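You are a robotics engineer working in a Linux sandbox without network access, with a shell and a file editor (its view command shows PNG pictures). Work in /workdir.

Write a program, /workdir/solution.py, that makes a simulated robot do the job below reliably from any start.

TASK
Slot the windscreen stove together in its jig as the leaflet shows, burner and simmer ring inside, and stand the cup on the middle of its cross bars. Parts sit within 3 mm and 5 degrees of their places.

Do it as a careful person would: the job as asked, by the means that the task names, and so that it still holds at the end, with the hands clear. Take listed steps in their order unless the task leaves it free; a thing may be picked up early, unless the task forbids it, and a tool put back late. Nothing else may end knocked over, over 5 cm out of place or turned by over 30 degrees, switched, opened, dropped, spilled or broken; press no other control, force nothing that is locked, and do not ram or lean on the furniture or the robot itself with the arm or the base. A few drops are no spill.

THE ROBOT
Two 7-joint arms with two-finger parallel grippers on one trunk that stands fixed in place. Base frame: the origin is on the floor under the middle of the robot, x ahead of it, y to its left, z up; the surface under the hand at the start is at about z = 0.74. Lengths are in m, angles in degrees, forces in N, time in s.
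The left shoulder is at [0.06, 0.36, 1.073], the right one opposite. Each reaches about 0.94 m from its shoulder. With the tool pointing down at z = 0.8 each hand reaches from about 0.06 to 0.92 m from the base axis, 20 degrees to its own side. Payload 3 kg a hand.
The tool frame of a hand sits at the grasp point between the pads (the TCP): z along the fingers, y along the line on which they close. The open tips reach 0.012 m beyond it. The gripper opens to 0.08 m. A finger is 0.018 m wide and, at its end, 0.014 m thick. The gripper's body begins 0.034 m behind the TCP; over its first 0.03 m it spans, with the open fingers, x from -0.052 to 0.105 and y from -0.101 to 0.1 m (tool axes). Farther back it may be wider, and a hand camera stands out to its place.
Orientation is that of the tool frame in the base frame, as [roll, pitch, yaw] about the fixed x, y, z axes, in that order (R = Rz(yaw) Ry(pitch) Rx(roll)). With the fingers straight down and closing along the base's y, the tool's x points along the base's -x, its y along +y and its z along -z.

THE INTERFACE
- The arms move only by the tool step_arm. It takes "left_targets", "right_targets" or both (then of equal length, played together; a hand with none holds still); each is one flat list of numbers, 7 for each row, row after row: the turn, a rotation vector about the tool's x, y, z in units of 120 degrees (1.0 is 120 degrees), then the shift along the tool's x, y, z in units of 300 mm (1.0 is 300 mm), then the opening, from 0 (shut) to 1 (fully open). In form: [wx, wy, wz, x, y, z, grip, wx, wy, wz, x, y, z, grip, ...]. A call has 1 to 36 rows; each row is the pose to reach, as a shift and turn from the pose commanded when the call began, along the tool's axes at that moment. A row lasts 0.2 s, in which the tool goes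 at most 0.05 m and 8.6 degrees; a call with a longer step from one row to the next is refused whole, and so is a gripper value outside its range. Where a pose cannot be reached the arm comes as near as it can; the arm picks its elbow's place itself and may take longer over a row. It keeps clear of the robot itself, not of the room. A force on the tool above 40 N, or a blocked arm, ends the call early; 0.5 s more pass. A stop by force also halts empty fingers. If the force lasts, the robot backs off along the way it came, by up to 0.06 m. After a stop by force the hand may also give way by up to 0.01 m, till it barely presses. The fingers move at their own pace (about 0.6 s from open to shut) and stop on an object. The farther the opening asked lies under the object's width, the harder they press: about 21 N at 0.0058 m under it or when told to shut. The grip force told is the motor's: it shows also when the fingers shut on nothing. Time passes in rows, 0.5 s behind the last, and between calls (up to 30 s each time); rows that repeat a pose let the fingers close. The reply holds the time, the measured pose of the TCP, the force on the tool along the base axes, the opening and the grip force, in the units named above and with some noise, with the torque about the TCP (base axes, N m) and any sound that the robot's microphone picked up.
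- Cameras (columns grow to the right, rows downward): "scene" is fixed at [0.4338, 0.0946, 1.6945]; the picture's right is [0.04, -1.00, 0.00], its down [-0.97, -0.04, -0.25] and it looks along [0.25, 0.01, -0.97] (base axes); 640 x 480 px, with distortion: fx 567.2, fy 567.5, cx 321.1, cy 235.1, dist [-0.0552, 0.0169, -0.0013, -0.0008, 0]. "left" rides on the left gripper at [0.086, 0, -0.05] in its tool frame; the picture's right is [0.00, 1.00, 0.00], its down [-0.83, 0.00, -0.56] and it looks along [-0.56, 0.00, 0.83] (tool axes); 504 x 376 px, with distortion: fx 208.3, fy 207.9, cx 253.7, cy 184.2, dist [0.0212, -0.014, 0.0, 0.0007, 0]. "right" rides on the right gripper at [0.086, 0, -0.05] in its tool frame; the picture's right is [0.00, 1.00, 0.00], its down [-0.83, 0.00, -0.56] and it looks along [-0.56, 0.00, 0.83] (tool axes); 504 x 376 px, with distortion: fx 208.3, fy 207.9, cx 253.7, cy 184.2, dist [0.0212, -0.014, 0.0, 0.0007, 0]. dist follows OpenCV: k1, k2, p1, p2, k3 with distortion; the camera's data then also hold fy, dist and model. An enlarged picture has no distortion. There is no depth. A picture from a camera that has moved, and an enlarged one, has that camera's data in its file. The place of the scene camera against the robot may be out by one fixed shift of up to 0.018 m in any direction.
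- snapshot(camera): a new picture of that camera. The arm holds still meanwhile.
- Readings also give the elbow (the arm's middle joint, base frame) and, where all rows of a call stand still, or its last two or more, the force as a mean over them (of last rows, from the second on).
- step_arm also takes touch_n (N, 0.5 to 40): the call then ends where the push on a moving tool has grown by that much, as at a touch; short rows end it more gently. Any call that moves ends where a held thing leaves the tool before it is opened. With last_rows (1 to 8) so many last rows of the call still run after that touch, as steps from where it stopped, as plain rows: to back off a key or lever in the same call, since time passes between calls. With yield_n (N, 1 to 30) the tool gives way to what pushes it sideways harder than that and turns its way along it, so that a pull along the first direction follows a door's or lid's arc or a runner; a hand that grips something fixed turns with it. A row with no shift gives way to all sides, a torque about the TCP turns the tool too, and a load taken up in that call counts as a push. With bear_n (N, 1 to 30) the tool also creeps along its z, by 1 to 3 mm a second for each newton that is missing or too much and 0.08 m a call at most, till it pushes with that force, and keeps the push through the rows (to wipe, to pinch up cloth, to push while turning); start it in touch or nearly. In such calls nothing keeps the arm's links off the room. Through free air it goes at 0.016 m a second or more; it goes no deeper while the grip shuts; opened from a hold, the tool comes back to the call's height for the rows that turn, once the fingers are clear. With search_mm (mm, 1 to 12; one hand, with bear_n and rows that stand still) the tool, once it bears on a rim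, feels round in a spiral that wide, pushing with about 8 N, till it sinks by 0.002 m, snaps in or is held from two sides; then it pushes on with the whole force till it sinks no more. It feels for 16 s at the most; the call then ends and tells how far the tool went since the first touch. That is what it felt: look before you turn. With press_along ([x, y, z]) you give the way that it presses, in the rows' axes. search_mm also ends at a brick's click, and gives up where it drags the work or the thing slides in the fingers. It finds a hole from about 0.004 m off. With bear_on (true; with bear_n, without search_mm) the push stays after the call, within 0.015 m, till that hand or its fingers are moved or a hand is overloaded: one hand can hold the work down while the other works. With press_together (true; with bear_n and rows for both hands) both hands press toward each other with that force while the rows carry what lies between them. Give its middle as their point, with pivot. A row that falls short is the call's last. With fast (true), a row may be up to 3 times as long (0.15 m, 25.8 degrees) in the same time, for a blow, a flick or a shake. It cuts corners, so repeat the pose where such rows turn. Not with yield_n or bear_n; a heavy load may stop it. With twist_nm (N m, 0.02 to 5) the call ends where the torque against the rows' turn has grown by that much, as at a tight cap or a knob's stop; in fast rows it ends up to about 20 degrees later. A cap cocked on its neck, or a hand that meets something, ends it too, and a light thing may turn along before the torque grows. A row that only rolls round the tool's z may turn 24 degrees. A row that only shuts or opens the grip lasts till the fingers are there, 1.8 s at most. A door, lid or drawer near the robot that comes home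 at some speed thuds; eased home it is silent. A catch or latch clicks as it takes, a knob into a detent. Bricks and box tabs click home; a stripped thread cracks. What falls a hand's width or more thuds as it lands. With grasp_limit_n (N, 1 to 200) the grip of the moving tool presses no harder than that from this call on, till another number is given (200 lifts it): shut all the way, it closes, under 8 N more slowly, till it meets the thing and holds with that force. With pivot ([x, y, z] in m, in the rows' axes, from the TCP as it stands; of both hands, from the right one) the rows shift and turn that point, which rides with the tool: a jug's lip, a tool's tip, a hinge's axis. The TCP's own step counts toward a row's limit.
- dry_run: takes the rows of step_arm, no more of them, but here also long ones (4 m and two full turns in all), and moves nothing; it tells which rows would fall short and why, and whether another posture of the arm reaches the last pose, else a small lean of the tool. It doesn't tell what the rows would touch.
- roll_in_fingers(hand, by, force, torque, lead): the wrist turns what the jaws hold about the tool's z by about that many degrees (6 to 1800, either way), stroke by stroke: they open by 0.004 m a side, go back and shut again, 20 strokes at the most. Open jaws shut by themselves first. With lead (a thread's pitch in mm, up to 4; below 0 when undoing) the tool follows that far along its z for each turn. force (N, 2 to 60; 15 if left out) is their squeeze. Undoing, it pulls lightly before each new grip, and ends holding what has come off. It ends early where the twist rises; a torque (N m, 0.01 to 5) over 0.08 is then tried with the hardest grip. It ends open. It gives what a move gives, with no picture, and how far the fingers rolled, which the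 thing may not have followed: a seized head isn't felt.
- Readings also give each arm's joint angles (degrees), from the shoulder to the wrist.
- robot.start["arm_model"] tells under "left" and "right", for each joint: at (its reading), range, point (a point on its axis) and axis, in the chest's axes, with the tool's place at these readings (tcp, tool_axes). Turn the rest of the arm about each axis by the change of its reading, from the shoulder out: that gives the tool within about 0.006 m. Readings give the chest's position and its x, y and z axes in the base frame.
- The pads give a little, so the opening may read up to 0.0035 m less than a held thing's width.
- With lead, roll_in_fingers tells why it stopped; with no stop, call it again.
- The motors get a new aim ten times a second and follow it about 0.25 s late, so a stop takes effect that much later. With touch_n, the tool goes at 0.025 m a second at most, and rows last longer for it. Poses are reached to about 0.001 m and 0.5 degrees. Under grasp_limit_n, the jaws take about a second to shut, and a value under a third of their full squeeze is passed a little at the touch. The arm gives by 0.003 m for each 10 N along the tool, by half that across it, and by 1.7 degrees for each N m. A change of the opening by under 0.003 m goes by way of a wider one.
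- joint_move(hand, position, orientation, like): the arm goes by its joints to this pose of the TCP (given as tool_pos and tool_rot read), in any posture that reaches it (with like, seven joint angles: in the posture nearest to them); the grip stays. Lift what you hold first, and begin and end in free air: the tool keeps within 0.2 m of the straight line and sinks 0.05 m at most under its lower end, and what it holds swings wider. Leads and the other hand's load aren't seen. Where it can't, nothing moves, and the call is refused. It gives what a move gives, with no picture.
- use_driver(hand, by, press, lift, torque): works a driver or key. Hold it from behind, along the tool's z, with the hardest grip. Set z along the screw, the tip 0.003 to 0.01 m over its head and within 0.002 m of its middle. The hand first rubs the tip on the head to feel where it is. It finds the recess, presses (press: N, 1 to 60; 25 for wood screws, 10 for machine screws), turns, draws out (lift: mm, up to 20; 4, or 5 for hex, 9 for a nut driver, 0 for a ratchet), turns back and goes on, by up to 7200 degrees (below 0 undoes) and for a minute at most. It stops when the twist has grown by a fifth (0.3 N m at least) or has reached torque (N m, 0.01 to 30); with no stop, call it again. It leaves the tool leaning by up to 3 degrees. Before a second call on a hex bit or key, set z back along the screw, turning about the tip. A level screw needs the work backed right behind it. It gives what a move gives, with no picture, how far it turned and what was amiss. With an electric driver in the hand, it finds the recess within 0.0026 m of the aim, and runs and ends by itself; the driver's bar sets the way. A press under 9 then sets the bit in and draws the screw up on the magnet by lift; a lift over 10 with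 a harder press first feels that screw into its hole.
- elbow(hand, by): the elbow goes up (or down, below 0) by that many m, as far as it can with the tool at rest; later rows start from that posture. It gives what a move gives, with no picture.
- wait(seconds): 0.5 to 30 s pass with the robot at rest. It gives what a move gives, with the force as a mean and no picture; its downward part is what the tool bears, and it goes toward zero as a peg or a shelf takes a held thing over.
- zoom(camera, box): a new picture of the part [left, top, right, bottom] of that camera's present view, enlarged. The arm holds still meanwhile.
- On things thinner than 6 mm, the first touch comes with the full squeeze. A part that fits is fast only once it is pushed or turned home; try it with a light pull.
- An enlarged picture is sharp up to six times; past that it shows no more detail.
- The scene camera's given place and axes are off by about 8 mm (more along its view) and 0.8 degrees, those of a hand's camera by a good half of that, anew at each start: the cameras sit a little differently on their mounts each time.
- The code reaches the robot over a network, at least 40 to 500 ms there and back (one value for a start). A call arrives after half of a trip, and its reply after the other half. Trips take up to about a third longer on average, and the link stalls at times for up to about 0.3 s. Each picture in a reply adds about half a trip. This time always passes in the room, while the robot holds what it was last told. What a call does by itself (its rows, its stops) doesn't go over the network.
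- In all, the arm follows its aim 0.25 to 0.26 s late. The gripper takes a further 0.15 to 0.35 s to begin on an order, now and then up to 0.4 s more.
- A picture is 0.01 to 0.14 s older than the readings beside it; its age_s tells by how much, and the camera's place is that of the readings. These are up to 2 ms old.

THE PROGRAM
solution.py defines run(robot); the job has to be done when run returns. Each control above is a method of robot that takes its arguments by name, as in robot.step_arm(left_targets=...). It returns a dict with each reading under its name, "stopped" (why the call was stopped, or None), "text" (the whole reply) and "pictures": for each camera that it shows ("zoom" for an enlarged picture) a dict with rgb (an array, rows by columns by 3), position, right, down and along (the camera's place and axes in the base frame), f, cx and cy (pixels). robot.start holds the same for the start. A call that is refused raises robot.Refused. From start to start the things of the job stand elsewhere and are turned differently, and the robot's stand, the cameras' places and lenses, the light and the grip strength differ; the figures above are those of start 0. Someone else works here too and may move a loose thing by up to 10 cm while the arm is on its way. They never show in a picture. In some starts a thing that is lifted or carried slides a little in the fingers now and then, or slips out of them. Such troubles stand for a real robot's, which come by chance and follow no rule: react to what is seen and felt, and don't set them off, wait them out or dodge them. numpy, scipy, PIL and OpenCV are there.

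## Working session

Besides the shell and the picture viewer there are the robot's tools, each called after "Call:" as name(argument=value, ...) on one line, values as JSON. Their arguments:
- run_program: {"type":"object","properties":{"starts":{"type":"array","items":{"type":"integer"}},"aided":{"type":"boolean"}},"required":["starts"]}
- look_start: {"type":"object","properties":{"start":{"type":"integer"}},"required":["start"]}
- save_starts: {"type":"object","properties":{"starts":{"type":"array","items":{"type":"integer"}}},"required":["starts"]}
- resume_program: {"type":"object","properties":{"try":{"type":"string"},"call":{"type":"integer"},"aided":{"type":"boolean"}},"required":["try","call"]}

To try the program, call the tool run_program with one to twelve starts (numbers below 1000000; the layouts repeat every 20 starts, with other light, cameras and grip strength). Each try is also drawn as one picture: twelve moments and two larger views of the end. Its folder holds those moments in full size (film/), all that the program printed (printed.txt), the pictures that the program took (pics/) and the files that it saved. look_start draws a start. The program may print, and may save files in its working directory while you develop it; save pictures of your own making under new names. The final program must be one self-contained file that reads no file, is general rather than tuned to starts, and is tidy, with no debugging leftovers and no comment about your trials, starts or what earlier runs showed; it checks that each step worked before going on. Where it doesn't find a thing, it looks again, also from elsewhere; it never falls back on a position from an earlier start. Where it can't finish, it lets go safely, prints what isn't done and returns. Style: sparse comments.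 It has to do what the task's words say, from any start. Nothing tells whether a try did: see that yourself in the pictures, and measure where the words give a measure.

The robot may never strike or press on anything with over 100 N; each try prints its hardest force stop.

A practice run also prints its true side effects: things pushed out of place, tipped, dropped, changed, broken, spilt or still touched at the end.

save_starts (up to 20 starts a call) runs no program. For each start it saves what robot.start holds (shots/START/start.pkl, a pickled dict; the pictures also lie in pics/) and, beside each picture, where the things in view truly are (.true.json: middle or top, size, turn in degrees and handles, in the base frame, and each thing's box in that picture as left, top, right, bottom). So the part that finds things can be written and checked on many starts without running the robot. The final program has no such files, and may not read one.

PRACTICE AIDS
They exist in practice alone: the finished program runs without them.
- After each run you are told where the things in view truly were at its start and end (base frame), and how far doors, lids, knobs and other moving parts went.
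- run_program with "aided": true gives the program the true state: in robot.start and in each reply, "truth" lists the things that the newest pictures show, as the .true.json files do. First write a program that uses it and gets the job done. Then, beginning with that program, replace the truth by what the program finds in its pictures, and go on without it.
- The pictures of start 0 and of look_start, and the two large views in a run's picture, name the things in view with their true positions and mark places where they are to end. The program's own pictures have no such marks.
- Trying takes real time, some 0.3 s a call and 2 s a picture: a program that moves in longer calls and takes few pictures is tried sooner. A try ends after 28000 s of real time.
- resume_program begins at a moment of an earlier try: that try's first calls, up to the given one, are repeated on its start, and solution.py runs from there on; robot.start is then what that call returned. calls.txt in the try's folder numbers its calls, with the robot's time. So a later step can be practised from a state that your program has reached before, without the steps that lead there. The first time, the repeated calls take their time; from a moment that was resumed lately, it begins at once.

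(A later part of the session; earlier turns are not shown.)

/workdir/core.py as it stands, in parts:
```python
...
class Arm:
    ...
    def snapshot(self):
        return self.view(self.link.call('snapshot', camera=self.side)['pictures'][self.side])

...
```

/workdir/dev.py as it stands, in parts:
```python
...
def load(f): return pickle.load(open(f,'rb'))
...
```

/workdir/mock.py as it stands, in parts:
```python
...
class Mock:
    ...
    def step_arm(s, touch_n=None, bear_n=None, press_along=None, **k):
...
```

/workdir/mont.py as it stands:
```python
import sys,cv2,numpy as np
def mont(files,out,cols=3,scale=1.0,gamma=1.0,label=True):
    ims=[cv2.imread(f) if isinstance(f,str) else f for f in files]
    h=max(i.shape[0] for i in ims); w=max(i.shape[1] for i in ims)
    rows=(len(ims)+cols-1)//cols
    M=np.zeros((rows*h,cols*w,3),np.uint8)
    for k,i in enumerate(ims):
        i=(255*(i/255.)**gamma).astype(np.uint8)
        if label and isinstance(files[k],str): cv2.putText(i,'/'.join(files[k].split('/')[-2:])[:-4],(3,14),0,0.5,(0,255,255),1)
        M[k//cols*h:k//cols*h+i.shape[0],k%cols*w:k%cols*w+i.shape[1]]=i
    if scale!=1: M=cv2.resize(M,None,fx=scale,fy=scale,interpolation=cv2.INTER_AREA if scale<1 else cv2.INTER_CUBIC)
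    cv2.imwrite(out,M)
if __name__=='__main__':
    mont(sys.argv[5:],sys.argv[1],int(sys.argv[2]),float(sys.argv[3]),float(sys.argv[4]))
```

View /workdir/tmp/m.png

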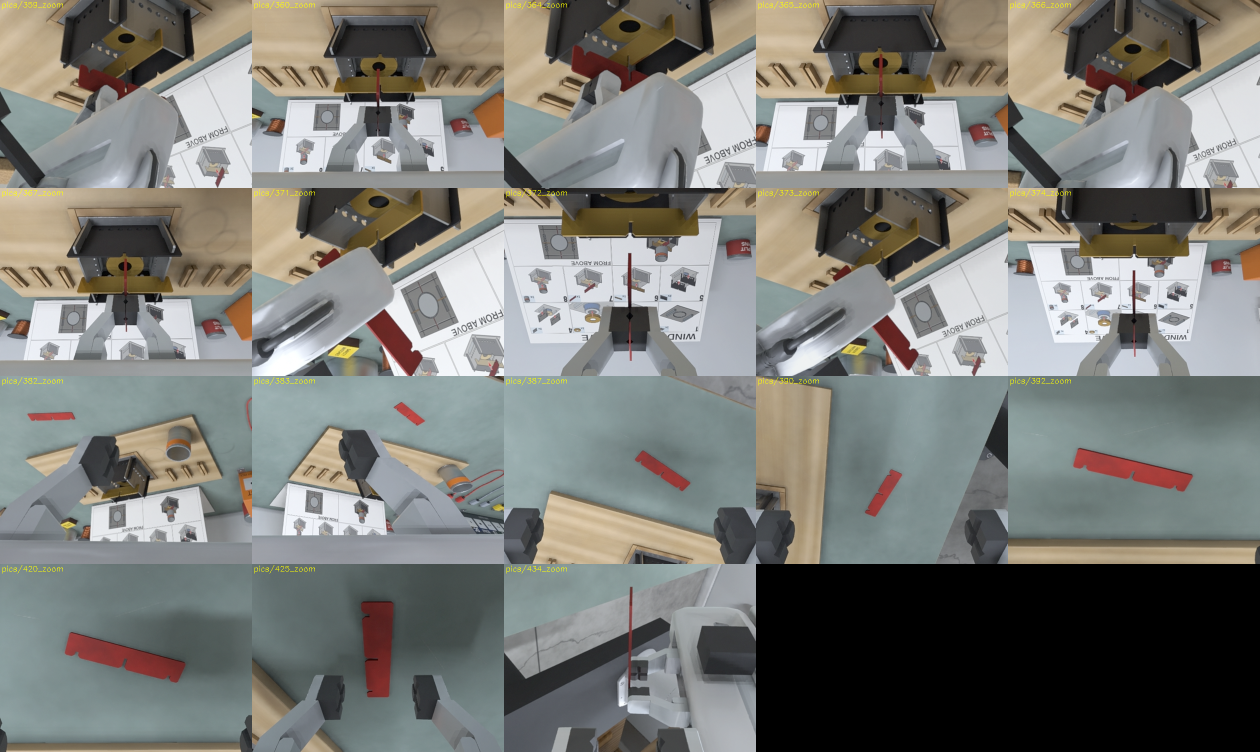

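Call:
run_program(starts=[72,73,74,75,76,77,78,79,80,81,82,83])

```text
start 72: the program ran to its end; ended at 415 s after 252 calls; force stops 0; side effects: none; picture: runs/025_start72/film.png
truly, at the start (base frame, m): blue jet burner middle [0.526, 0.277, 0.767], turned -6.0 degrees; brass simmer ring middle [0.53, 0.016, 0.758], turned 92.0 degrees; silver side wall middle [0.705, 0.211, 0.784], turned 0.0 degrees; silver side wall middle [0.705, 0.261, 0.784], turned 0.0 degrees; black end wall middle [0.705, 0.309, 0.784], turned 0.0 degrees; black end wall middle [0.705, -0.031, 0.784], turned 0.0 degrees; brass cross bar middle [0.705, -0.08, 0.764], turned 0.0 degrees; red cross bar middle [0.705, -0.13, 0.764], turned 0.0 degrees; orange banded cup middle [0.65, -0.196, 0.777], turned -27.0 degrees; stove floor plate middle [0.645, 0.09, 0.76], turned -90.0 degrees; slot stove project board middle [0.645, 0.09, 0.752], turned -90.0 degrees; red lead middle [0.584, 0.51, 0.743]; red plug middle [0.702, 0.48, 0.746], turned -90.0 degrees; red plug middle [0.702, 0.54, 0.746], turned -90.0 degrees
truly, at the end (base frame, m): blue jet burner middle [0.645, 0.09, 0.77], turned -41.0 degrees; brass simmer ring middle [0.645, 0.09, 0.781], turned 55.0 degrees; silver side wall middle [0.645, 0.044, 0.787], turned 0.0 degrees; silver side wall middle [0.645, 0.136, 0.787], turned 0.0 degrees; black end wall middle [0.691, 0.091, 0.787], turned -90.0 degrees; black end wall middle [0.599, 0.091, 0.787], turned 90.0 degrees; brass cross bar middle [0.645, 0.09, 0.819], turned 90.0 degrees; red cross bar middle [0.645, 0.09, 0.819], turned -180.0 degrees; orange banded cup middle [0.645, 0.09, 0.862], turned -33.0 degrees; red lead middle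 [0.584, 0.51, 0.743]; grey lead middle [0.584, 0.65, 0.742]

start 73: the program ran to its end; ended at 447 s after 286 calls; force stops 0; side effects: none; picture: runs/025_start73/film.png
truly, at the start (base frame, m): blue jet burner middle [0.478, 0.018, 0.755], turned 46.0 degrees; brass simmer ring middle [0.699, 0.298, 0.746], turned 113.0 degrees; silver side wall middle [0.705, 0.111, 0.784], turned 0.0 degrees; silver side wall middle [0.705, 0.161, 0.784], turned 0.0 degrees; black end wall middle [0.705, 0.209, 0.784], turned 0.0 degrees; black end wall middle [0.705, -0.131, 0.784], turned 0.0 degrees; brass cross bar middle [0.705, -0.18, 0.764], turned 0.0 degrees; red cross bar middle [0.705, -0.23, 0.764], turned 0.0 degrees; orange banded cup middle [0.541, -0.186, 0.783], turned 89.0 degrees; stove floor plate middle [0.645, -0.01, 0.76], turned -90.0 degrees; slot stove project board middle [0.645, -0.01, 0.752], turned -90.0 degrees; yellow match box middle [0.895, -0.425, 0.748], turned -75.0 degrees; windscreen stove leaflet middle [0.911, -0.012, 0.873], turned -91.0 degrees; red lead middle [0.584, 0.41, 0.743]; red plug middle [0.702, 0.38, 0.746], turned -90.0 degrees; tin of stove black middle [0.86, -0.525, 0.755], turned -71.0 degrees
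truly, at the end (base frame, m): blue jet burner middle [0.645, -0.01, 0.77], turned -9.0 degrees; brass simmer ring middle [0.645, -0.011, 0.781], turned 156.0 degrees; silver side wall middle [0.644, -0.056, 0.787], turned 0.0 degrees; silver side wall middle [0.645, 0.036, 0.787], turned 0.0 degrees; black end wall middle [0.599, -0.009, 0.787], turned -90.0 degrees; black end wall middle [0.691, -0.01, 0.787], turned 90.0 degrees; brass cross bar middle [0.645, -0.01, 0.819], turned 90.0 degrees; red cross bar middle [0.644, -0.009, 0.819], turned 0.0 degrees; orange banded cup middle [0.645, -0.01, 0.862], turned 94.0 degrees; red lead middle [0.584, 0.41, 0.743]; grey lead middle [0.584, 0.55, 0.742]

start 74: the program ran to its end; ended at 642 s after 318 calls; force stops 0; side effects: none; picture: runs/025_start74/film.png
truly, at the start (base frame, m): blue jet burner middle [0.567, 0.062, 0.755], turned 54.0 degrees; brass simmer ring middle [0.667, 0.052, 0.758], turned -95.0 degrees; silver side wall middle [0.805, 0.061, 0.784], turned 0.0 degrees; silver side wall middle [0.805, 0.111, 0.784], turned 0.0 degrees; black end wall middle [0.805, 0.159, 0.784], turned 0.0 degrees; black end wall middle [0.805, -0.181, 0.784], turned 0.0 degrees; brass cross bar middle [0.805, -0.23, 0.764], turned 0.0 degrees; red cross bar middle [0.805, -0.28, 0.764], turned 0.0 degrees; orange banded cup middle [0.686, -0.22, 0.783], turned 126.0 degrees; red lead middle [0.684, 0.36, 0.743]; red plug middle [0.802, 0.33, 0.746], turned -90.0 degrees; stove floor plate middle [0.745, -0.06, 0.76], turned -90.0 degrees; slot stove project board middle [0.745, -0.06, 0.752], turned -90.0 degrees; red plug middle [0.802, 0.39, 0.746], turned -90.0 degrees
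truly, at the end (base frame, m): blue jet burner middle [0.746, -0.06, 0.77], turned 86.0 degrees; brass simmer ring middle [0.746, -0.059, 0.781], turned -86.0 degrees; silver side wall middle [0.746, -0.106, 0.787], turned 0.0 degrees; silver side wall middle [0.746, -0.014, 0.787], turned 0.0 degrees; black end wall middle [0.699, -0.061, 0.787], turned -90.0 degrees; black end wall middle [0.792, -0.061, 0.787], turned 90.0 degrees; brass cross bar middle [0.746, -0.061, 0.819], turned 90.0 degrees; red cross bar middle [0.746, -0.061, 0.819], turned 0.0 degrees; orange banded cup middle [0.746, -0.061, 0.862], turned 104.0 degrees

start 75: the program ran to its end; ended at 403 s after 256 calls; force stops 0; side effects: none; picture: runs/025_start75/film.png
truly, at the start (base frame, m): blue jet burner middle [0.696, 0.241, 0.755], turned -19.0 degrees; brass simmer ring middle [0.613, 0.076, 0.758], turned 151.0 degrees; silver side wall middle [0.805, 0.061, 0.784], turned 0.0 degrees; silver side wall middle [0.805, 0.111, 0.784], turned 0.0 degrees; black end wall middle [0.805, 0.159, 0.784], turned 0.0 degrees; black end wall middle [0.805, -0.181, 0.784], turned 0.0 degrees; brass cross bar middle [0.805, -0.23, 0.764], turned 0.0 degrees; red cross bar middle [0.805, -0.28, 0.764], turned 0.0 degrees; orange banded cup middle [0.699, -0.198, 0.783], turned -172.0 degrees; stove floor plate middle [0.745, -0.06, 0.76], turned -90.0 degrees; slot stove project board middle [0.745, -0.06, 0.752], turned -90.0 degrees; red lead middle [0.684, 0.36, 0.743]; grey lead middle [0.684, 0.5, 0.742]
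truly, at the end (base frame, m): blue jet burner middle [0.745, -0.06, 0.77], turned 14.0 degrees; brass simmer ring middle [0.745, -0.06, 0.781], turned 112.0 degrees; silver side wall middle [0.745, -0.106, 0.787], turned 0.0 degrees; silver side wall middle [0.745, -0.014, 0.787], turned 0.0 degrees; black end wall middle [0.7, -0.06, 0.787], turned -90.0 degrees; black end wall middle [0.791, -0.06, 0.787], turned 90.0 degrees; brass cross bar middle [0.745, -0.06, 0.819], turned 90.0 degrees; red cross bar middle [0.745, -0.06, 0.819], turned 0.0 degrees; orange banded cup middle [0.744, -0.06, 0.862], turned 163.0 degrees

start 76: the program ran to its end; ended at 482 s after 262 calls; force stops 0; side effects: none; picture: runs/025_start76/film.png
truly, at the start (base frame, m): blue jet burner middle [0.611, -0.045, 0.767], turned -167.0 degrees; brass simmer ring middle [0.623, 0.275, 0.752], turned 23.0 degrees; silver side wall middle [0.805, 0.111, 0.784], turned 0.0 degrees; silver side wall middle [0.805, 0.161, 0.784], turned 0.0 degrees; black end wall middle [0.805, 0.209, 0.784], turned 0.0 degrees; black end wall middle [0.805, -0.131, 0.784], turned 0.0 degrees; brass cross bar middle [0.805, -0.18, 0.764], turned 0.0 degrees; red cross bar middle [0.805, -0.23, 0.764], turned 0.0 degrees; orange banded cup middle [0.852, 0.02, 0.783], turned -93.0 degrees; red lead middle [0.684, 0.41, 0.743]; red plug middle [0.802, 0.38, 0.746], turned -90.0 degrees; stove floor plate middle [0.745, -0.01, 0.76], turned -90.0 degrees; slot stove project board middle [0.745, -0.01, 0.752], turned -90.0 degrees; grey lead middle [0.684, 0.55, 0.742]; red plug middle [0.802, 0.44, 0.746], turned -90.0 degrees
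truly, at the end (base frame, m): blue jet burner middle [0.745, -0.01, 0.77], turned -161.0 degrees; brass simmer ring middle [0.745, -0.01, 0.781], turned 65.0 degrees; silver side wall middle [0.745, -0.056, 0.787], turned 0.0 degrees; silver side wall middle [0.745, 0.036, 0.787], turned 0.0 degrees; black end wall middle [0.699, -0.01, 0.787], turned -90.0 degrees; black end wall middle [0.791, -0.009, 0.787], turned 90.0 degrees; brass cross bar middle [0.745, -0.009, 0.819], turned 90.0 degrees; red cross bar middle [0.745, -0.01, 0.819], turned 0.0 degrees; orange banded cup middle [0.745, -0.011, 0.862], turned -69.0 degrees

start 77: the program ran to its end; ended at 412 s after 259 calls; force stops 0; side effects: none; picture: runs/025_start77/film.png
truly, at the start (base frame, m): blue jet burner middle [0.589, 0.095, 0.762], turned 146.0 degrees; brass simmer ring middle [0.598, 0.007, 0.756], turned 56.0 degrees; silver side wall middle [0.805, 0.161, 0.784], turned 0.0 degrees; silver side wall middle [0.805, 0.211, 0.784], turned 0.0 degrees; black end wall middle [0.805, 0.259, 0.784], turned 0.0 degrees; black end wall middle [0.805, -0.081, 0.784], turned 0.0 degrees; brass cross bar middle [0.805, -0.13, 0.764], turned 0.0 degrees; red cross bar middle [0.805, -0.18, 0.764], turned 0.0 degrees; orange banded cup middle [0.859, -0.246, 0.777], turned 167.0 degrees; stove floor plate middle [0.745, 0.04, 0.76], turned -90.0 degrees; slot stove project board middle [0.745, 0.04, 0.752], turned -90.0 degrees; red lead middle [0.684, 0.46, 0.743]; red plug middle [0.802, 0.43, 0.746], turned -90.0 degrees
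truly, at the end (base frame, m): blue jet burner middle [0.746, 0.041, 0.77], turned 109.0 degrees; brass simmer ring middle [0.746, 0.04, 0.781], turned 5.0 degrees; silver side wall middle [0.746, -0.006, 0.787], turned 0.0 degrees; silver side wall middle [0.746, 0.086, 0.787], turned 0.0 degrees; black end wall middle [0.791, 0.041, 0.787], turned -90.0 degrees; black end wall middle [0.699, 0.041, 0.787], turned 90.0 degrees; brass cross bar middle [0.745, 0.041, 0.819], turned 90.0 degrees; red cross bar middle [0.745, 0.041, 0.819], turned 0.0 degrees; orange banded cup middle [0.745, 0.04, 0.862], turned -159.0 degrees; red lead middle [0.684, 0.46, 0.743]

start 78: the program ran to its end; ended at 466 s after 255 calls; force stops 0; side effects: none; picture: runs/025_start78/film.png
truly, at the start (base frame, m): blue jet burner middle [0.637, -0.061, 0.767], turned 156.0 degrees; brass simmer ring middle [0.873, -0.026, 0.758], turned 101.0 degrees; silver side wall middle [0.805, 0.111, 0.784], turned 0.0 degrees; silver side wall middle [0.805, 0.161, 0.784], turned 0.0 degrees; black end wall middle [0.805, 0.209, 0.784], turned 0.0 degrees; black end wall middle [0.805, -0.131, 0.784], turned 0.0 degrees; brass cross bar middle [0.805, -0.18, 0.764], turned 0.0 degrees; red cross bar middle [0.805, -0.23, 0.764], turned 0.0 degrees; orange banded cup middle [0.677, -0.232, 0.783], turned 34.0 degrees; red lead middle [0.684, 0.41, 0.743]; red plug middle [0.802, 0.38, 0.746], turned -90.0 degrees; red plug middle [0.802, 0.44, 0.746], turned -90.0 degrees; stove floor plate middle [0.745, -0.01, 0.76], turned -90.0 degrees; slot stove project board middle [0.745, -0.01, 0.752], turned -90.0 degrees; grey lead middle [0.684, 0.55, 0.742];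 grey plug middle [0.801, 0.52, 0.745], turned -90.0 degrees
truly, at the end (base frame, m): blue jet burner middle [0.745, -0.01, 0.77], turned 160.0 degrees; brass simmer ring middle [0.745, -0.009, 0.781], turned 90.0 degrees; silver side wall middle [0.745, -0.055, 0.787], turned 0.0 degrees; silver side wall middle [0.745, 0.037, 0.787], turned 0.0 degrees; black end wall middle [0.699, -0.009, 0.787], turned -90.0 degrees; black end wall middle [0.791, -0.009, 0.787], turned 90.0 degrees; brass cross bar middle [0.745, -0.009, 0.819], turned 90.0 degrees; red cross bar middle [0.745, -0.009, 0.819], turned 0.0 degrees; orange banded cup middle [0.745, -0.009, 0.862], turned 13.0 degrees

start 79: the program ran to its end; ended at 509 s after 311 calls; force stops 0; side effects: none; picture: runs/025_start79/film.png
truly, at the start (base frame, m): blue jet burner middle [0.798, 0.022, 0.767], turned -103.0 degrees; brass simmer ring middle [0.412, 0.195, 0.746], turned -21.0 degrees; silver side wall middle [0.755, 0.211, 0.784], turned 0.0 degrees; silver side wall middle [0.755, 0.261, 0.784], turned 0.0 degrees; black end wall middle [0.755, 0.309, 0.784], turned 0.0 degrees; black end wall middle [0.755, -0.031, 0.784], turned 0.0 degrees; brass cross bar middle [0.755, -0.08, 0.764], turned 0.0 degrees; red cross bar middle [0.755, -0.13, 0.764], turned 0.0 degrees; orange banded cup middle [0.568, -0.034, 0.783], turned 140.0 degrees; stove floor plate middle [0.695, 0.09, 0.76], turned -90.0 degrees; slot stove project board middle [0.695, 0.09, 0.752], turned -90.0 degrees; red lead middle [0.634, 0.51, 0.743]; red plug middle [0.752, 0.48, 0.746], turned -90.0 degrees; red plug middle [0.752, 0.54, 0.746], turned -90.0 degrees
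truly, at the end (base frame, m): blue jet burner middle [0.696, 0.091, 0.77], turned -96.0 degrees; brass simmer ring middle [0.695, 0.091, 0.781], turned -93.0 degrees; silver side wall middle [0.695, 0.045, 0.787], turned 0.0 degrees; silver side wall middle [0.695, 0.137, 0.787], turned 0.0 degrees; black end wall middle [0.741, 0.091, 0.787], turned -90.0 degrees; black end wall middle [0.648, 0.091, 0.787], turned 90.0 degrees; brass cross bar middle [0.695, 0.09, 0.819], turned 90.0 degrees; red cross bar middle [0.694, 0.091, 0.819], turned 0.0 degrees; orange banded cup middle [0.695, 0.09, 0.862], turned 150.0 degrees; red lead middle [0.634, 0.51, 0.743]

start 80: the program ran to its end; ended at 408 s after 272 calls; force stops 0; side effects: none; picture: runs/025_start80/film.png
truly, at the start (base frame, m): blue jet burner middle [0.785, 0.365, 0.762], turned 92.0 degrees; brass simmer ring middle [0.408, 0.247, 0.746], turned 87.0 degrees; silver side wall middle [0.755, 0.211, 0.784], turned 0.0 degrees; silver side wall middle [0.755, 0.261, 0.784], turned 0.0 degrees; black end wall middle [0.755, 0.309, 0.784], turned 0.0 degrees; black end wall middle [0.755, -0.031, 0.784], turned 0.0 degrees; brass cross bar middle [0.755, -0.08, 0.764], turned 0.0 degrees; red cross bar middle [0.755, -0.13, 0.764], turned 0.0 degrees; orange banded cup middle [0.524, 0.012, 0.777], turned -103.0 degrees; red lead middle [0.634, 0.51, 0.743]; red plug middle [0.752, 0.48, 0.746], turned -90.0 degrees; stove floor plate middle [0.695, 0.09, 0.76], turned -90.0 degrees; red plug middle [0.752, 0.54, 0.746], turned -90.0 degrees
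truly, at the end (base frame, m): blue jet burner middle [0.695, 0.089, 0.77], turned -37.0 degrees; brass simmer ring middle [0.694, 0.089, 0.781], turned 122.0 degrees; silver side wall middle [0.694, 0.044, 0.787], turned 0.0 degrees; silver side wall middle [0.694, 0.136, 0.787], turned 0.0 degrees; black end wall middle [0.74, 0.09, 0.787], turned -90.0 degrees; black end wall middle [0.648, 0.09, 0.787], turned 90.0 degrees; brass cross bar middle [0.694, 0.09, 0.819], turned 90.0 degrees; red cross bar middle [0.695, 0.09, 0.819], turned 0.0 degrees; orange banded cup middle [0.695, 0.091, 0.862], turned -84.0 degrees; red lead middle [0.634, 0.51, 0.743]

start 81: the program ran to its end; ended at 526 s after 335 calls; force stops 0; side effects: none; picture: runs/025_start81/film.png
truly, at the start (base frame, m): blue jet burner middle [0.582, 0.108, 0.761], turned 180.0 degrees; brass simmer ring middle [0.768, 0.362, 0.754], turned -55.0 degrees; silver side wall middle [0.805, 0.211, 0.784], turned 0.0 degrees; silver side wall middle [0.805, 0.261, 0.784], turned 0.0 degrees; black end wall middle [0.805, 0.309, 0.784], turned 0.0 degrees; black end wall middle [0.805, -0.031, 0.784], turned 0.0 degrees; brass cross bar middle [0.805, -0.08, 0.764], turned 0.0 degrees; red cross bar middle [0.805, -0.13, 0.764], turned 0.0 degrees; orange banded cup middle [0.77, -0.194, 0.777], turned -31.0 degrees; red lead middle [0.684, 0.51, 0.743]; red plug middle [0.802, 0.48, 0.746], turned -90.0 degrees; stove floor plate middle [0.745, 0.09, 0.76], turned -90.0 degrees; slot stove project board middle [0.745, 0.09, 0.752], turned -90.0 degrees; red plug middle [0.802, 0.54, 0.746], turned -90.0 degrees; grey lead middle [0.684, 0.65, 0.742]; cork sanding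 block middle [0.865, -0.52, 0.756], turned -67.0 degrees
truly, at the end (base frame, m): blue jet burner middle [0.745, 0.09, 0.77], turned 115.0 degrees; brass simmer ring middle [0.746, 0.09, 0.781], turned -82.0 degrees; silver side wall middle [0.745, 0.044, 0.787], turned 0.0 degrees; silver side wall middle [0.745, 0.137, 0.787], turned 0.0 degrees; black end wall middle [0.791, 0.09, 0.787], turned -90.0 degrees; black end wall middle [0.699, 0.091, 0.787], turned 90.0 degrees; brass cross bar middle [0.745, 0.09, 0.819], turned 90.0 degrees; red cross bar middle [0.745, 0.09, 0.819], turned 0.0 degrees; orange banded cup middle [0.746, 0.09, 0.862], turned 8.0 degrees

start 82: the program ran to its end; ended at 462 s after 294 calls; force stops 0; side effects: none; picture: runs/025_start82/film.png
truly, at the start (base frame, m): blue jet burner middle [0.851, -0.027, 0.762], turned -84.0 degrees; brass simmer ring middle [0.546, 0.065, 0.755], turned -1.0 degrees; silver side wall middle [0.755, 0.161, 0.784], turned 0.0 degrees; silver side wall middle [0.755, 0.211, 0.784], turned 0.0 degrees; black end wall middle [0.755, 0.259, 0.784], turned 0.0 degrees; black end wall middle [0.755, -0.081, 0.784], turned 0.0 degrees; brass cross bar middle [0.755, -0.13, 0.764], turned 0.0 degrees; red cross bar middle [0.755, -0.18, 0.764], turned 0.0 degrees; orange banded cup middle [0.744, -0.242, 0.778], turned 24.0 degrees; red lead middle [0.634, 0.46, 0.743]; red plug middle [0.752, 0.43, 0.746], turned -90.0 degrees; red plug middle [0.752, 0.49, 0.746], turned -90.0 degrees; stove floor plate middle [0.695, 0.04, 0.76], turned -90.0 degrees; slot stove project board middle [0.695, 0.04, 0.752], turned -90.0 degrees; grey plug middle [0.751, 0.57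, 0.745], turned -90.0 degrees; grey lead middle [0.634, 0.6, 0.742]
truly, at the end (base frame, m): blue jet burner middle [0.695, 0.041, 0.77], turned -126.0 degrees; brass simmer ring middle [0.695, 0.04, 0.781], turned -72.0 degrees; silver side wall middle [0.695, -0.005, 0.787], turned 0.0 degrees; silver side wall middle [0.695, 0.087, 0.787], turned 0.0 degrees; black end wall middle [0.741, 0.04, 0.787], turned -90.0 degrees; black end wall middle [0.649, 0.04, 0.787], turned 90.0 degrees; brass cross bar middle [0.695, 0.04, 0.819], turned 90.0 degrees; red cross bar middle [0.695, 0.04, 0.819], turned 0.0 degrees; orange banded cup middle [0.694, 0.04, 0.862], turned 18.0 degrees; red lead middle [0.634, 0.46, 0.743]; grey lead middle [0.634, 0.6, 0.742]

start 83: the program ran to its end; ended at 471 s after 267 calls; force stops 0; side effects: none; picture: runs/025_start83/film.png
truly, at the start (base frame, m): blue jet burner middle [0.519, -0.129, 0.755], turned 169.0 degrees; brass simmer ring middle [0.65, 0.274, 0.746], turned -19.0 degrees; silver side wall middle [0.755, 0.061, 0.784], turned 0.0 degrees; silver side wall middle [0.755, 0.111, 0.784], turned 0.0 degrees; black end wall middle [0.755, 0.159, 0.784], turned 0.0 degrees; black end wall middle [0.755, -0.181, 0.784], turned 0.0 degrees; brass cross bar middle [0.755, -0.23, 0.764], turned 0.0 degrees; red cross bar middle [0.755, -0.28, 0.764], turned 0.0 degrees; orange banded cup middle [0.54, -0.006, 0.779], turned -39.0 degrees; red lead middle [0.634, 0.36, 0.743]; stove floor plate middle [0.695, -0.06, 0.76], turned -90.0 degrees; slot stove project board middle [0.695, -0.06, 0.752], turned -90.0 degrees; red plug middle [0.752, 0.33, 0.746], turned -90.0 degrees
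truly, at the end (base frame, m): blue jet burner middle [0.694, -0.06, 0.77], turned -156.0 degrees; brass simmer ring middle [0.694, -0.06, 0.781], turned -34.0 degrees; silver side wall middle [0.696, -0.105, 0.787], turned 0.0 degrees; silver side wall middle [0.695, -0.013, 0.787], turned 0.0 degrees; black end wall middle [0.649, -0.06, 0.787], turned -89.0 degrees; black end wall middle [0.741, -0.059, 0.787], turned 91.0 degrees; brass cross bar middle [0.695, -0.06, 0.819], turned 90.0 degrees; red cross bar middle [0.695, -0.059, 0.819], turned 0.0 degrees; orange banded cup middle [0.695, -0.06, 0.862], turned -55.0 degrees; grey lead middle [0.634, 0.5, 0.742]; red lead middle [0.634, 0.36, 0.743]
```

```bash
cd /workdir && cat > setb.py <<'EOF'
import glob, json, sys, re, numpy as np
for d in sorted(sum((glob.glob(f'runs/{k}_start*') for k in sys.argv[1:]), [])):
    z = {int(f.split('/')[-1][:-10]): json.load(open(f)) for f in glob.glob(d + '/pics/*_zoom.json')}
    pos = lambda j: np.array(j.get('position') or j['camera']['position'])
    home = [n for n, j in z.items() if pos(j)[0] < 0.33 and abs(pos(j)[1]) > 0.4 and pos(j)[2] > 1.08]
    calls = ''.join('.' if l.split()[3] == 'step_arm' else l.split()[3][0] for l in open(d + '/calls.txt') if l.split()[0].isdigit())
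    print(d[5:], 'recoveries at', [n for n in sorted(home) if n + 1 in home], 'second looks', calls.count('zzzz'), 'calls', len(calls))
EOF
python3 setb.py 024 025
```

```text
024_start60 recoveries at [] second looks 0 calls 268
024_start61 recoveries at [296, 382] second looks 3 calls 446
024_start62 recoveries at [] second looks 0 calls 299
024_start63 recoveries at [258] second looks 1 calls 310
024_start64 recoveries at [] second looks 0 calls 263
024_start65 recoveries at [] second looks 0 calls 253
024_start66 recoveries at [] second looks 0 calls 277
024_start67 recoveries at [] second looks 0 calls 253
024_start68 recoveries at [] second looks 1 calls 255
024_start69 recoveries at [] second looks 2 calls 266
024_start70 recoveries at [266] second looks 0 calls 268
024_start71 recoveries at [] second looks 0 calls 250
025_start72 recoveries at [] second looks 1 calls 252
025_start73 recoveries at [240] second looks 2 calls 286
025_start74 recoveries at [268] second looks 1 calls 318
025_start75 recoveries at [] second looks 0 calls 256
025_start76 recoveries at [] second looks 0 calls 262
025_start77 recoveries at [] second looks 0 calls 259
025_start78 recoveries at [] second looks 1 calls 255
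025_start79 recoveries at [108] second looks 0 calls 311
025_start80 recoveries at [] second looks 0 calls 272
025_start81 recoveries at [85, 324] second looks 0 calls 335
025_start82 recoveries at [] second looks 0 calls 294
025_start83 recoveries at [] second looks 0 calls 267
```

```bash
cd /workdir && cat > around.py <<'EOF'
import sys, glob
from mont import mont
files = []
for spec in sys.argv[1:]:
    run, n = spec.split(':'); n = int(n)
    z = sorted((int(f.split('/')[-1][:-9]), f) for f in glob.glob(f'runs/{run}/pics/*_zoom.png'))
    i = [k for k, _ in z].index(n)
    row = [f for _, f in z[i - 3:i + 4]]
    files += row + [row[-1]] * (7 - len(row))
import cv2
ims = []
for f in files:
    im = cv2.imread(f); cv2.putText(im, f.split('/')[1][9:] + ' ' + f.split('/')[-1][:3], (3, 34), 0, 1.2, (0, 255, 255), 2); ims.append(im)
mont(ims, 'tmp/m.png', 7, 0.42, 0.75)
EOF
python3 around.py 024_start63:258 024_start70:266 025_start73:240 025_start74:268 025_start79:108 025_start81:85 025_start81:324
```

```text
(no output)
```

View /workdir/tmp/m.png

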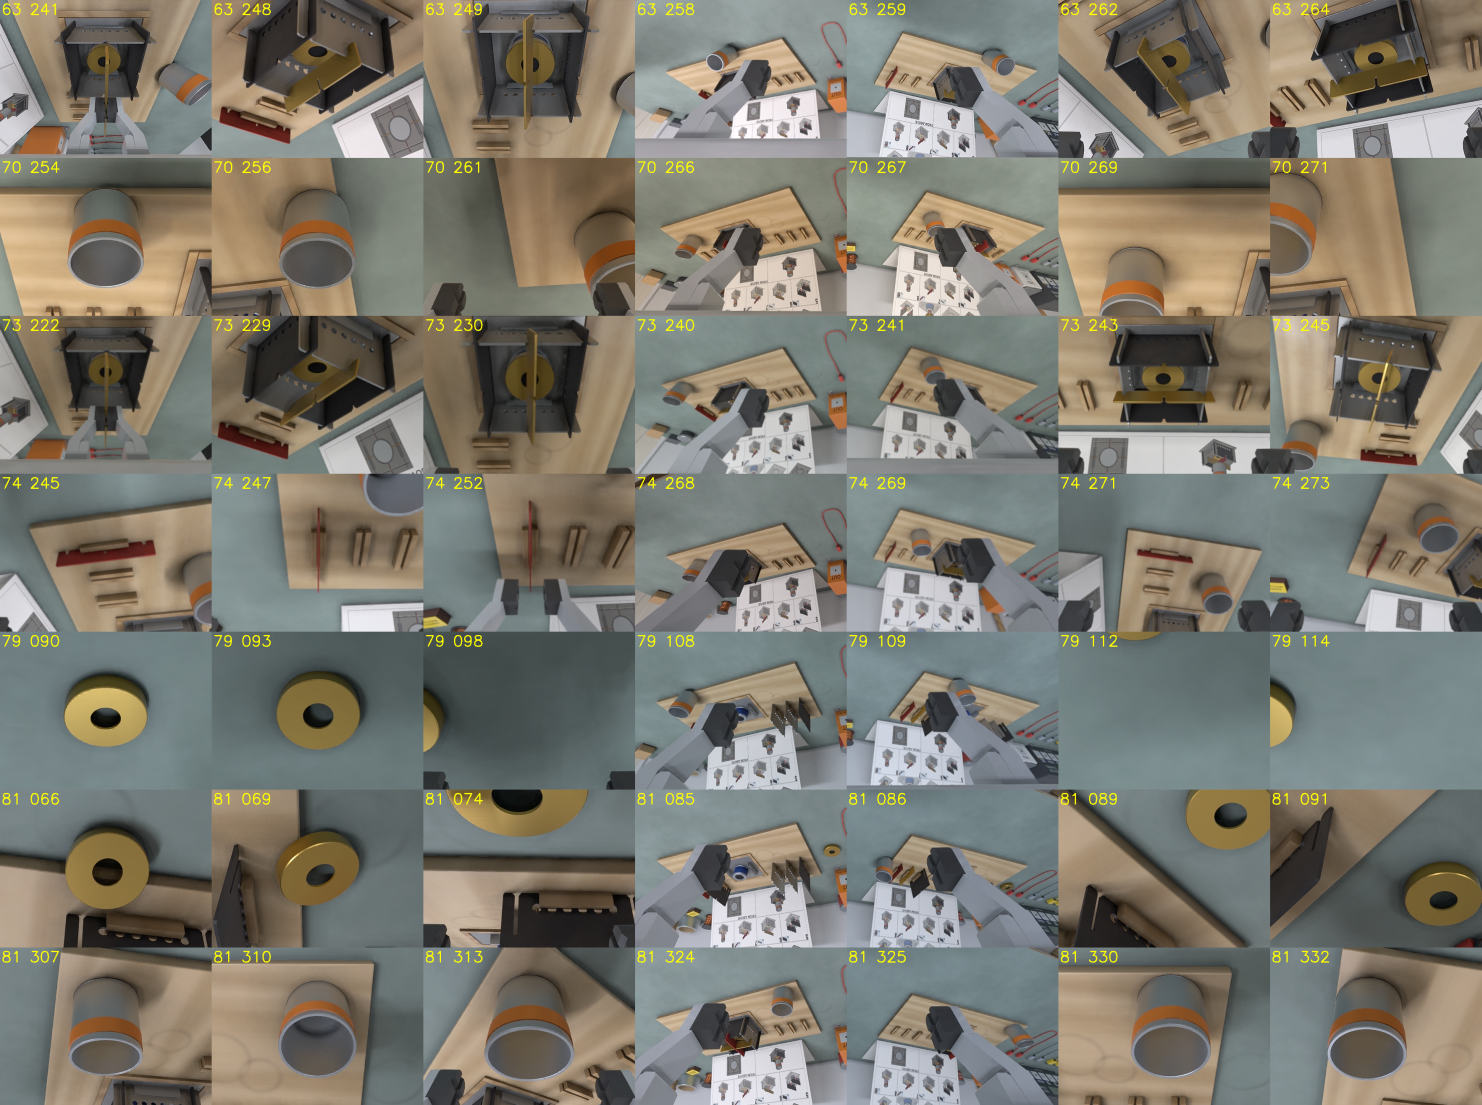

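```bash
cd /workdir && cp solution.py good_v3.py && cat > showcalls.py <<'EOF'
import sys, glob
for spec in sys.argv[1:]:
    run, a, b = spec.split(':')
    z = sorted(int(f.split('/')[-1][:-9]) for f in glob.glob(f'runs/{run}/pics/*_zoom.png'))
    rows = [l.split() for l in open(f'runs/{run}/calls.txt') if l.split()[0].isdigit()]
    zi = [i for i, r in enumerate(rows) if r[3] == 'zoom']
    i, j = zi[z.index(int(a))], zi[z.index(int(b))]
    print(run, ' '.join(f'{r[0]}:{r[3][:4]}:{float(r[1]) - float(p[1]):.1f}' for p, r in zip(rows[i - 1:], rows[i:j + 1])))
EOF
python3 showcalls.py 024_start61:280:296 024_start61:347:357 025_start74:252:268 025_start81:313:324
```

```text
024_start61 243:zoom:0.1 244:step:3.3 245:step:1.0 246:step:1.4 247:step:1.7 248:dry_:0.2 249:step:0.8 250:step:1.0 251:step:1.9 252:step:1.0 253:step:2.4 254:step:1.4 255:step:2.0 256:step:1.2 257:step:3.2 258:zoom:0.1
024_start61 305:zoom:0.1 306:step:3.3 307:step:1.0 308:step:1.1 309:step:1.2 310:step:1.6 311:dry_:0.1 312:step:3.0 313:dry_:0.1 314:step:2.4 315:zoom:0.1
025_start74 215:zoom:0.5 216:step:4.0 217:step:1.3 218:step:1.6 219:step:2.0 220:dry_:0.5 221:step:1.2 222:step:1.4 223:step:2.2 224:step:1.4 225:step:3.0 226:step:1.9 227:step:2.4 228:step:1.6 229:step:3.4 230:zoom:0.5
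025_start81 273:zoom:0.1 274:step:3.3 275:step:1.9 276:step:1.6 277:dry_:0.4 278:step:2.3 279:step:1.2 280:step:1.8 281:step:1.0 282:step:2.8 283:zoom:0.1
```

```bash
cd /workdir && cat > solution.py <<'EOF'
def run(robot):
    s = robot.start
    print({k: v for k, v in s.items() if k.startswith('right_') and 'joint' not in k and 'elbow' not in k}, s.get('stopped'))
    print([l for l in s.get('text', '').split('\n') if not l.startswith(('left_', 'right_', 'chest'))])
    r = robot.snapshot(camera='right')
    print([(t['name'], t['centre'], t.get('tilt'), t.get('yaw')) for t in r.get('truth', []) if 'bar' in t['name'] or 'cup' in t['name']], r['right_width'])
EOF
```

```text
(no output)
```

Call:
resume_program(try="025_start74", call=219, aided=true)

```text
start 74: the program crashed; ended at 448 s after 1 calls; force stops 0; side effects: none; picture: runs/026_start74/film.png
truly, at the start (base frame, m): blue jet burner middle [0.567, 0.062, 0.755], turned 54.0 degrees; brass simmer ring middle [0.667, 0.052, 0.758], turned -95.0 degrees; silver side wall middle [0.805, 0.061, 0.784], turned 0.0 degrees; silver side wall middle [0.805, 0.111, 0.784], turned 0.0 degrees; black end wall middle [0.805, 0.159, 0.784], turned 0.0 degrees; black end wall middle [0.805, -0.181, 0.784], turned 0.0 degrees; brass cross bar middle [0.805, -0.23, 0.764], turned 0.0 degrees; red cross bar middle [0.805, -0.28, 0.764], turned 0.0 degrees; orange banded cup middle [0.686, -0.22, 0.783], turned 126.0 degrees; red lead middle [0.684, 0.36, 0.743]; red plug middle [0.802, 0.33, 0.746], turned -90.0 degrees; stove floor plate middle [0.745, -0.06, 0.76], turned -90.0 degrees; slot stove project board middle [0.745, -0.06, 0.752], turned -90.0 degrees; red plug middle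 [0.802, 0.39, 0.746], turned -90.0 degrees
truly, at the end (base frame, m): blue jet burner middle [0.746, -0.059, 0.77], turned 86.0 degrees; brass simmer ring middle [0.746, -0.059, 0.781], turned -86.0 degrees; silver side wall middle [0.746, -0.106, 0.787], turned 0.0 degrees; silver side wall middle [0.746, -0.014, 0.787], turned 0.0 degrees; black end wall middle [0.7, -0.06, 0.787], turned -90.0 degrees; black end wall middle [0.792, -0.059, 0.787], turned 90.0 degrees; brass cross bar middle [0.746, -0.06, 0.819], turned 90.0 degrees; red cross bar middle [0.804, -0.28, 0.764], turned 0.0 degrees; orange banded cup middle [0.686, -0.22, 0.783], turned 126.0 degrees; stove floor plate middle [0.745, -0.06, 0.76], turned -90.0 degrees; slot stove project board middle [0.745, -0.06, 0.752], turned -90.0 degrees; yellow match box middle [0.995, -0.475, 0.748], turned -75.0 degrees; windscreen stove leaflet middle [1.017, -0.028, 0.873], turned -86.0 degrees; spool of copper wire middle [1.085, -0.44, 0.764], turned -76.0 degrees; tin of stove black middle [0.96, -0.575, 0.755], turned -71.0 degrees; red lead middle [0.684, 0.36, 0.743]
{'right_tool_pos': [0.7879, -0.2799, 0.7896], 'right_tool_rot': [-179.7, 0.5, 180.0], 'right_ft_force': [0.1, -0.1, 0.4], 'right_moment': [0.01, 0.03, 0.03], 'right_width': 0.0, 'right_gripper_force': 20.9} None
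['t: 446.8', "right joints allow a turn about the tool's z of: [130.0, -240.0]"]
Traceback (most recent call last):
  File "solution.py", line 6, in run
    print([(t['name'], t['centre'], t.get('tilt'), t.get('yaw')) for t in r.get('truth', []) if 'bar' in t['name'] or 'cup' in t['name']], r['right_width'])
                                                                                                                                           ~^^^^^^^^^^^^^^^
KeyError: 'right_width'
```

Call:
resume_program(try="025_start74", call=221, aided=true)

```text
start 74: the program crashed; ended at 449 s after 1 calls; force stops 0; side effects: none; picture: runs/027_start74/film.png
truly, at the start (base frame, m): blue jet burner middle [0.567, 0.062, 0.755], turned 54.0 degrees; brass simmer ring middle [0.667, 0.052, 0.758], turned -95.0 degrees; silver side wall middle [0.805, 0.061, 0.784], turned 0.0 degrees; silver side wall middle [0.805, 0.111, 0.784], turned 0.0 degrees; black end wall middle [0.805, 0.159, 0.784], turned 0.0 degrees; black end wall middle [0.805, -0.181, 0.784], turned 0.0 degrees; brass cross bar middle [0.805, -0.23, 0.764], turned 0.0 degrees; red cross bar middle [0.805, -0.28, 0.764], turned 0.0 degrees; orange banded cup middle [0.686, -0.22, 0.783], turned 126.0 degrees; red lead middle [0.684, 0.36, 0.743]; red plug middle [0.802, 0.33, 0.746], turned -90.0 degrees; stove floor plate middle [0.745, -0.06, 0.76], turned -90.0 degrees; slot stove project board middle [0.745, -0.06, 0.752], turned -90.0 degrees; red plug middle [0.802, 0.39, 0.746], turned -90.0 degrees
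truly, at the end (base frame, m): blue jet burner middle [0.746, -0.059, 0.77], turned 86.0 degrees; brass simmer ring middle [0.746, -0.059, 0.781], turned -86.0 degrees; silver side wall middle [0.746, -0.106, 0.787], turned 0.0 degrees; silver side wall middle [0.746, -0.014, 0.787], turned 0.0 degrees; black end wall middle [0.7, -0.06, 0.787], turned -90.0 degrees; black end wall middle [0.792, -0.059, 0.787], turned 90.0 degrees; brass cross bar middle [0.746, -0.06, 0.819], turned 90.0 degrees; red cross bar middle [0.804, -0.28, 0.764], turned 0.0 degrees; orange banded cup middle [0.686, -0.22, 0.783], turned 126.0 degrees; stove floor plate middle [0.745, -0.06, 0.76], turned -90.0 degrees; slot stove project board middle [0.745, -0.06, 0.752], turned -90.0 degrees; yellow match box middle [0.995, -0.475, 0.748], turned -75.0 degrees; windscreen stove leaflet middle [1.017, -0.028, 0.873], turned -86.0 degrees; spool of copper wire middle [1.085, -0.44, 0.764], turned -76.0 degrees; tin of stove black middle [0.96, -0.575, 0.755], turned -71.0 degrees; red lead middle [0.684, 0.36, 0.743]
{'right_tool_pos': [0.788, -0.28, 0.7905], 'right_tool_rot': [-179.7, 0.5, 180.0], 'right_ft_force': [0.0, 0.1, 0.9], 'right_moment': [0.0, 0.02, 0.03], 'right_width': 0.0, 'right_gripper_force': 20.9} stopped in row 1 (right hand): the held thing left the tool; the commanded pose is now the measured one
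['t: 448.5', "right joints allow a turn about the tool's z of: [130.0, -240.0]", 'stopped in row 1 (right hand): the held thing left the tool; the commanded pose is now the measured one']
Traceback (most recent call last):
  File "solution.py", line 6, in run
    print([(t['name'], t['centre'], t.get('tilt'), t.get('yaw')) for t in r.get('truth', []) if 'bar' in t['name'] or 'cup' in t['name']], r['right_width'])
                                                                                                                                           ~^^^^^^^^^^^^^^^
KeyError: 'right_width'
```

```bash
cd /workdir && sed -i "s/, r\['right_width'\])/)/" solution.py && for f in runs/0*/log.txt; do grep -H -B3 "left the tool" $f | grep -v FORCED | grep -E "left the tool|grip ->" | sed -e 's/runs.//; s/.log.txt//; s/  */ /g' | cut -c1-120; done | tail -24
```

```text
015_start9:[146] step_arm left 17 {} F [-1.4, -0.1, -0.4] w 0.0 t 257.7 ['stopped in row 7 (left hand): the held thing l
015_start9:[146] TROUBLE the left arm stopped: stopped in row 7 (left hand): the held thing left the tool; the commanded
021_start42:[114] step_arm left 10 {} F [-0.4, -1.2, -0.6] w 0.0 t 212.3 ['stopped in row 8 (left hand): the held thing 
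021_start42:[114] TROUBLE the left arm stopped: stopped in row 8 (left hand): the held thing left the tool; the commande
021_start44:[550] step_arm right 2 {} F [0.2, -0.7, -0.8] w 0.0016 t 958.9 ['stopped in row 2 (left hand): the held thin
022_start50:[229] step_arm right 12 {} F [0.2, 2.0, -1.2] w 0.0002 t 404.6 ['stopped in row 7 (right hand): the held thi
022_start50:[229] TROUBLE the right arm stopped: stopped in row 7 (right hand): the held thing left the tool; the comman
022_start52:[261] step_arm right 12 {} F [-1.4, 1.3, 0.2] w 0.0 t 446.0 ['stopped in row 8 (right hand): the held thing 
022_start52:[261] TROUBLE the right arm stopped: stopped in row 8 (right hand): the held thing left the tool; the comman
```

Call:
resume_program(try="025_start74", call=218, aided=true)

```text
start 74: the program ran to its end; ended at 446 s after 1 calls; force stops 0; side effects: ss bar high is still touched; picture: runs/028_start74/film.png
truly, at the start (base frame, m): blue jet burner middle [0.567, 0.062, 0.755], turned 54.0 degrees; brass simmer ring middle [0.667, 0.052, 0.758], turned -95.0 degrees; silver side wall middle [0.805, 0.061, 0.784], turned 0.0 degrees; silver side wall middle [0.805, 0.111, 0.784], turned 0.0 degrees; black end wall middle [0.805, 0.159, 0.784], turned 0.0 degrees; black end wall middle [0.805, -0.181, 0.784], turned 0.0 degrees; brass cross bar middle [0.805, -0.23, 0.764], turned 0.0 degrees; red cross bar middle [0.805, -0.28, 0.764], turned 0.0 degrees; orange banded cup middle [0.686, -0.22, 0.783], turned 126.0 degrees; red lead middle [0.684, 0.36, 0.743]; red plug middle [0.802, 0.33, 0.746], turned -90.0 degrees; stove floor plate middle [0.745, -0.06, 0.76], turned -90.0 degrees; slot stove project board middle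 [0.745, -0.06, 0.752], turned -90.0 degrees; red plug middle [0.802, 0.39, 0.746], turned -90.0 degrees
truly, at the end (base frame, m): blue jet burner middle [0.746, -0.059, 0.77], turned 86.0 degrees; brass simmer ring middle [0.746, -0.059, 0.781], turned -86.0 degrees; silver side wall middle [0.746, -0.106, 0.787], turned 0.0 degrees; silver side wall middle [0.746, -0.014, 0.787], turned 0.0 degrees; black end wall middle [0.7, -0.06, 0.787], turned -90.0 degrees; black end wall middle [0.792, -0.059, 0.787], turned 90.0 degrees; brass cross bar middle [0.746, -0.06, 0.819], turned 90.0 degrees; red cross bar middle [0.805, -0.28, 0.764], turned 0.0 degrees; orange banded cup middle [0.686, -0.22, 0.783], turned 126.0 degrees; stove floor plate middle [0.745, -0.06, 0.76], turned -90.0 degrees; slot stove project board middle [0.745, -0.06, 0.752], turned -90.0 degrees; yellow match box middle [0.995, -0.475, 0.748], turned -75.0 degrees; windscreen stove leaflet middle [1.017, -0.028, 0.873], turned -86.0 degrees; spool of copper wire middle [1.085, -0.44, 0.764], turned -76.0 degrees; tin of stove black middle [0.96, -0.575, 0.755], turned -71.0 degrees; red lead middle [0.684, 0.36, 0.743]
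{'right_tool_pos': [0.7888, -0.2799, 0.7747], 'right_tool_rot': [-179.7, 0.5, -180.0], 'right_ft_force': [0.2, 0.9, 0.6], 'right_mean force': [-0.21, 0.26, 0.11], 'right_moment': [-0.01, 0.0, 0.02], 'right_width': 0.0014, 'right_gripper_force': 25.6} None
['t: 444.8', "right joints allow a turn about the tool's z of: [130.0, -240.0]"]
[('brass cross bar', [0.746, -0.06, 0.819], 0, 90.0), ('red cross bar', [0.805, -0.28, 0.764], 0, 0.0), ('orange banded cup', [0.686, -0.22, 0.783], 0, 126.0)]
```

```bash
cd /workdir && cat > solution.py <<'EOF'
def run(robot):
    for k in range(7):
        r = robot.step_arm(right_targets=[0, 0, 0, 0, 0, -0.003 / 0.3, 0] * 3)
        t = robot.snapshot(camera='right').get('truth', [])
        print(r['right_tool_pos'][2], r['right_mean force'] if 'right_mean force' in r else r['right_ft_force'], r['right_width'], r['stopped'],
              [(x['centre'], x.get('tilt')) for x in t if 'red cross' in x['name']])
EOF
```

```text
(no output)
```

Call:
resume_program(try="025_start74", call=218, aided=true)

```text
start 74: the program ran to its end; ended at 461 s after 14 calls; force stops 0; side effects: ss bar high is still touched; picture: runs/029_start74/film.png
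truly, at the start (base frame, m): blue jet burner middle [0.567, 0.062, 0.755], turned 54.0 degrees; brass simmer ring middle [0.667, 0.052, 0.758], turned -95.0 degrees; silver side wall middle [0.805, 0.061, 0.784], turned 0.0 degrees; silver side wall middle [0.805, 0.111, 0.784], turned 0.0 degrees; black end wall middle [0.805, 0.159, 0.784], turned 0.0 degrees; black end wall middle [0.805, -0.181, 0.784], turned 0.0 degrees; brass cross bar middle [0.805, -0.23, 0.764], turned 0.0 degrees; red cross bar middle [0.805, -0.28, 0.764], turned 0.0 degrees; orange banded cup middle [0.686, -0.22, 0.783], turned 126.0 degrees; red lead middle [0.684, 0.36, 0.743]; red plug middle [0.802, 0.33, 0.746], turned -90.0 degrees; stove floor plate middle [0.745, -0.06, 0.76], turned -90.0 degrees; slot stove project board middle [0.745, -0.06, 0.752], turned -90.0 degrees; red plug middle [0.802, 0.39, 0.746], turned -90.0 degrees
truly, at the end (base frame, m): blue jet burner middle [0.746, -0.059, 0.77], turned 86.0 degrees; brass simmer ring middle [0.746, -0.059, 0.781], turned -86.0 degrees; silver side wall middle [0.746, -0.106, 0.787], turned 0.0 degrees; silver side wall middle [0.746, -0.014, 0.787], turned 0.0 degrees; black end wall middle [0.7, -0.06, 0.787], turned -90.0 degrees; black end wall middle [0.792, -0.059, 0.787], turned 90.0 degrees; brass cross bar middle [0.746, -0.06, 0.819], turned 90.0 degrees; red cross bar middle [0.805, -0.279, 0.785], turned 0.0 degrees; orange banded cup middle [0.686, -0.22, 0.783], turned 126.0 degrees; stove floor plate middle [0.745, -0.06, 0.76], turned -90.0 degrees; slot stove project board middle [0.745, -0.06, 0.752], turned -90.0 degrees; yellow match box middle [0.995, -0.475, 0.748], turned -75.0 degrees;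 windscreen stove leaflet middle [1.017, -0.028, 0.873], turned -86.0 degrees; spool of copper wire middle [1.085, -0.44, 0.764], turned -76.0 degrees; tin of stove black middle [0.96, -0.575, 0.755], turned -71.0 degrees; red lead middle [0.684, 0.36, 0.743]
0.7766 [0.18, -0.01, -0.37] 0.0014 None [([0.805, -0.28, 0.766], 0)]
0.7798 [-0.1, 0.31, -0.23] 0.0014 None [([0.805, -0.28, 0.769], 0)]
0.783 [0.1, 0.07, -0.42] 0.0014 None [([0.805, -0.28, 0.772], 0)]
0.7857 [-0.26, 0.14, -0.47] 0.0014 None [([0.805, -0.28, 0.775], 0)]
0.7895 [-0.01, -0.19, -0.31] 0.0014 None [([0.805, -0.28, 0.779], 0)]
0.7925 [0.02, -0.27, 0.09] 0.0014 None [([0.805, -0.28, 0.782], 0)]
0.7954 [-0.24, -0.1, -0.3] 0.0014 None [([0.805, -0.279, 0.785], 0)]
```

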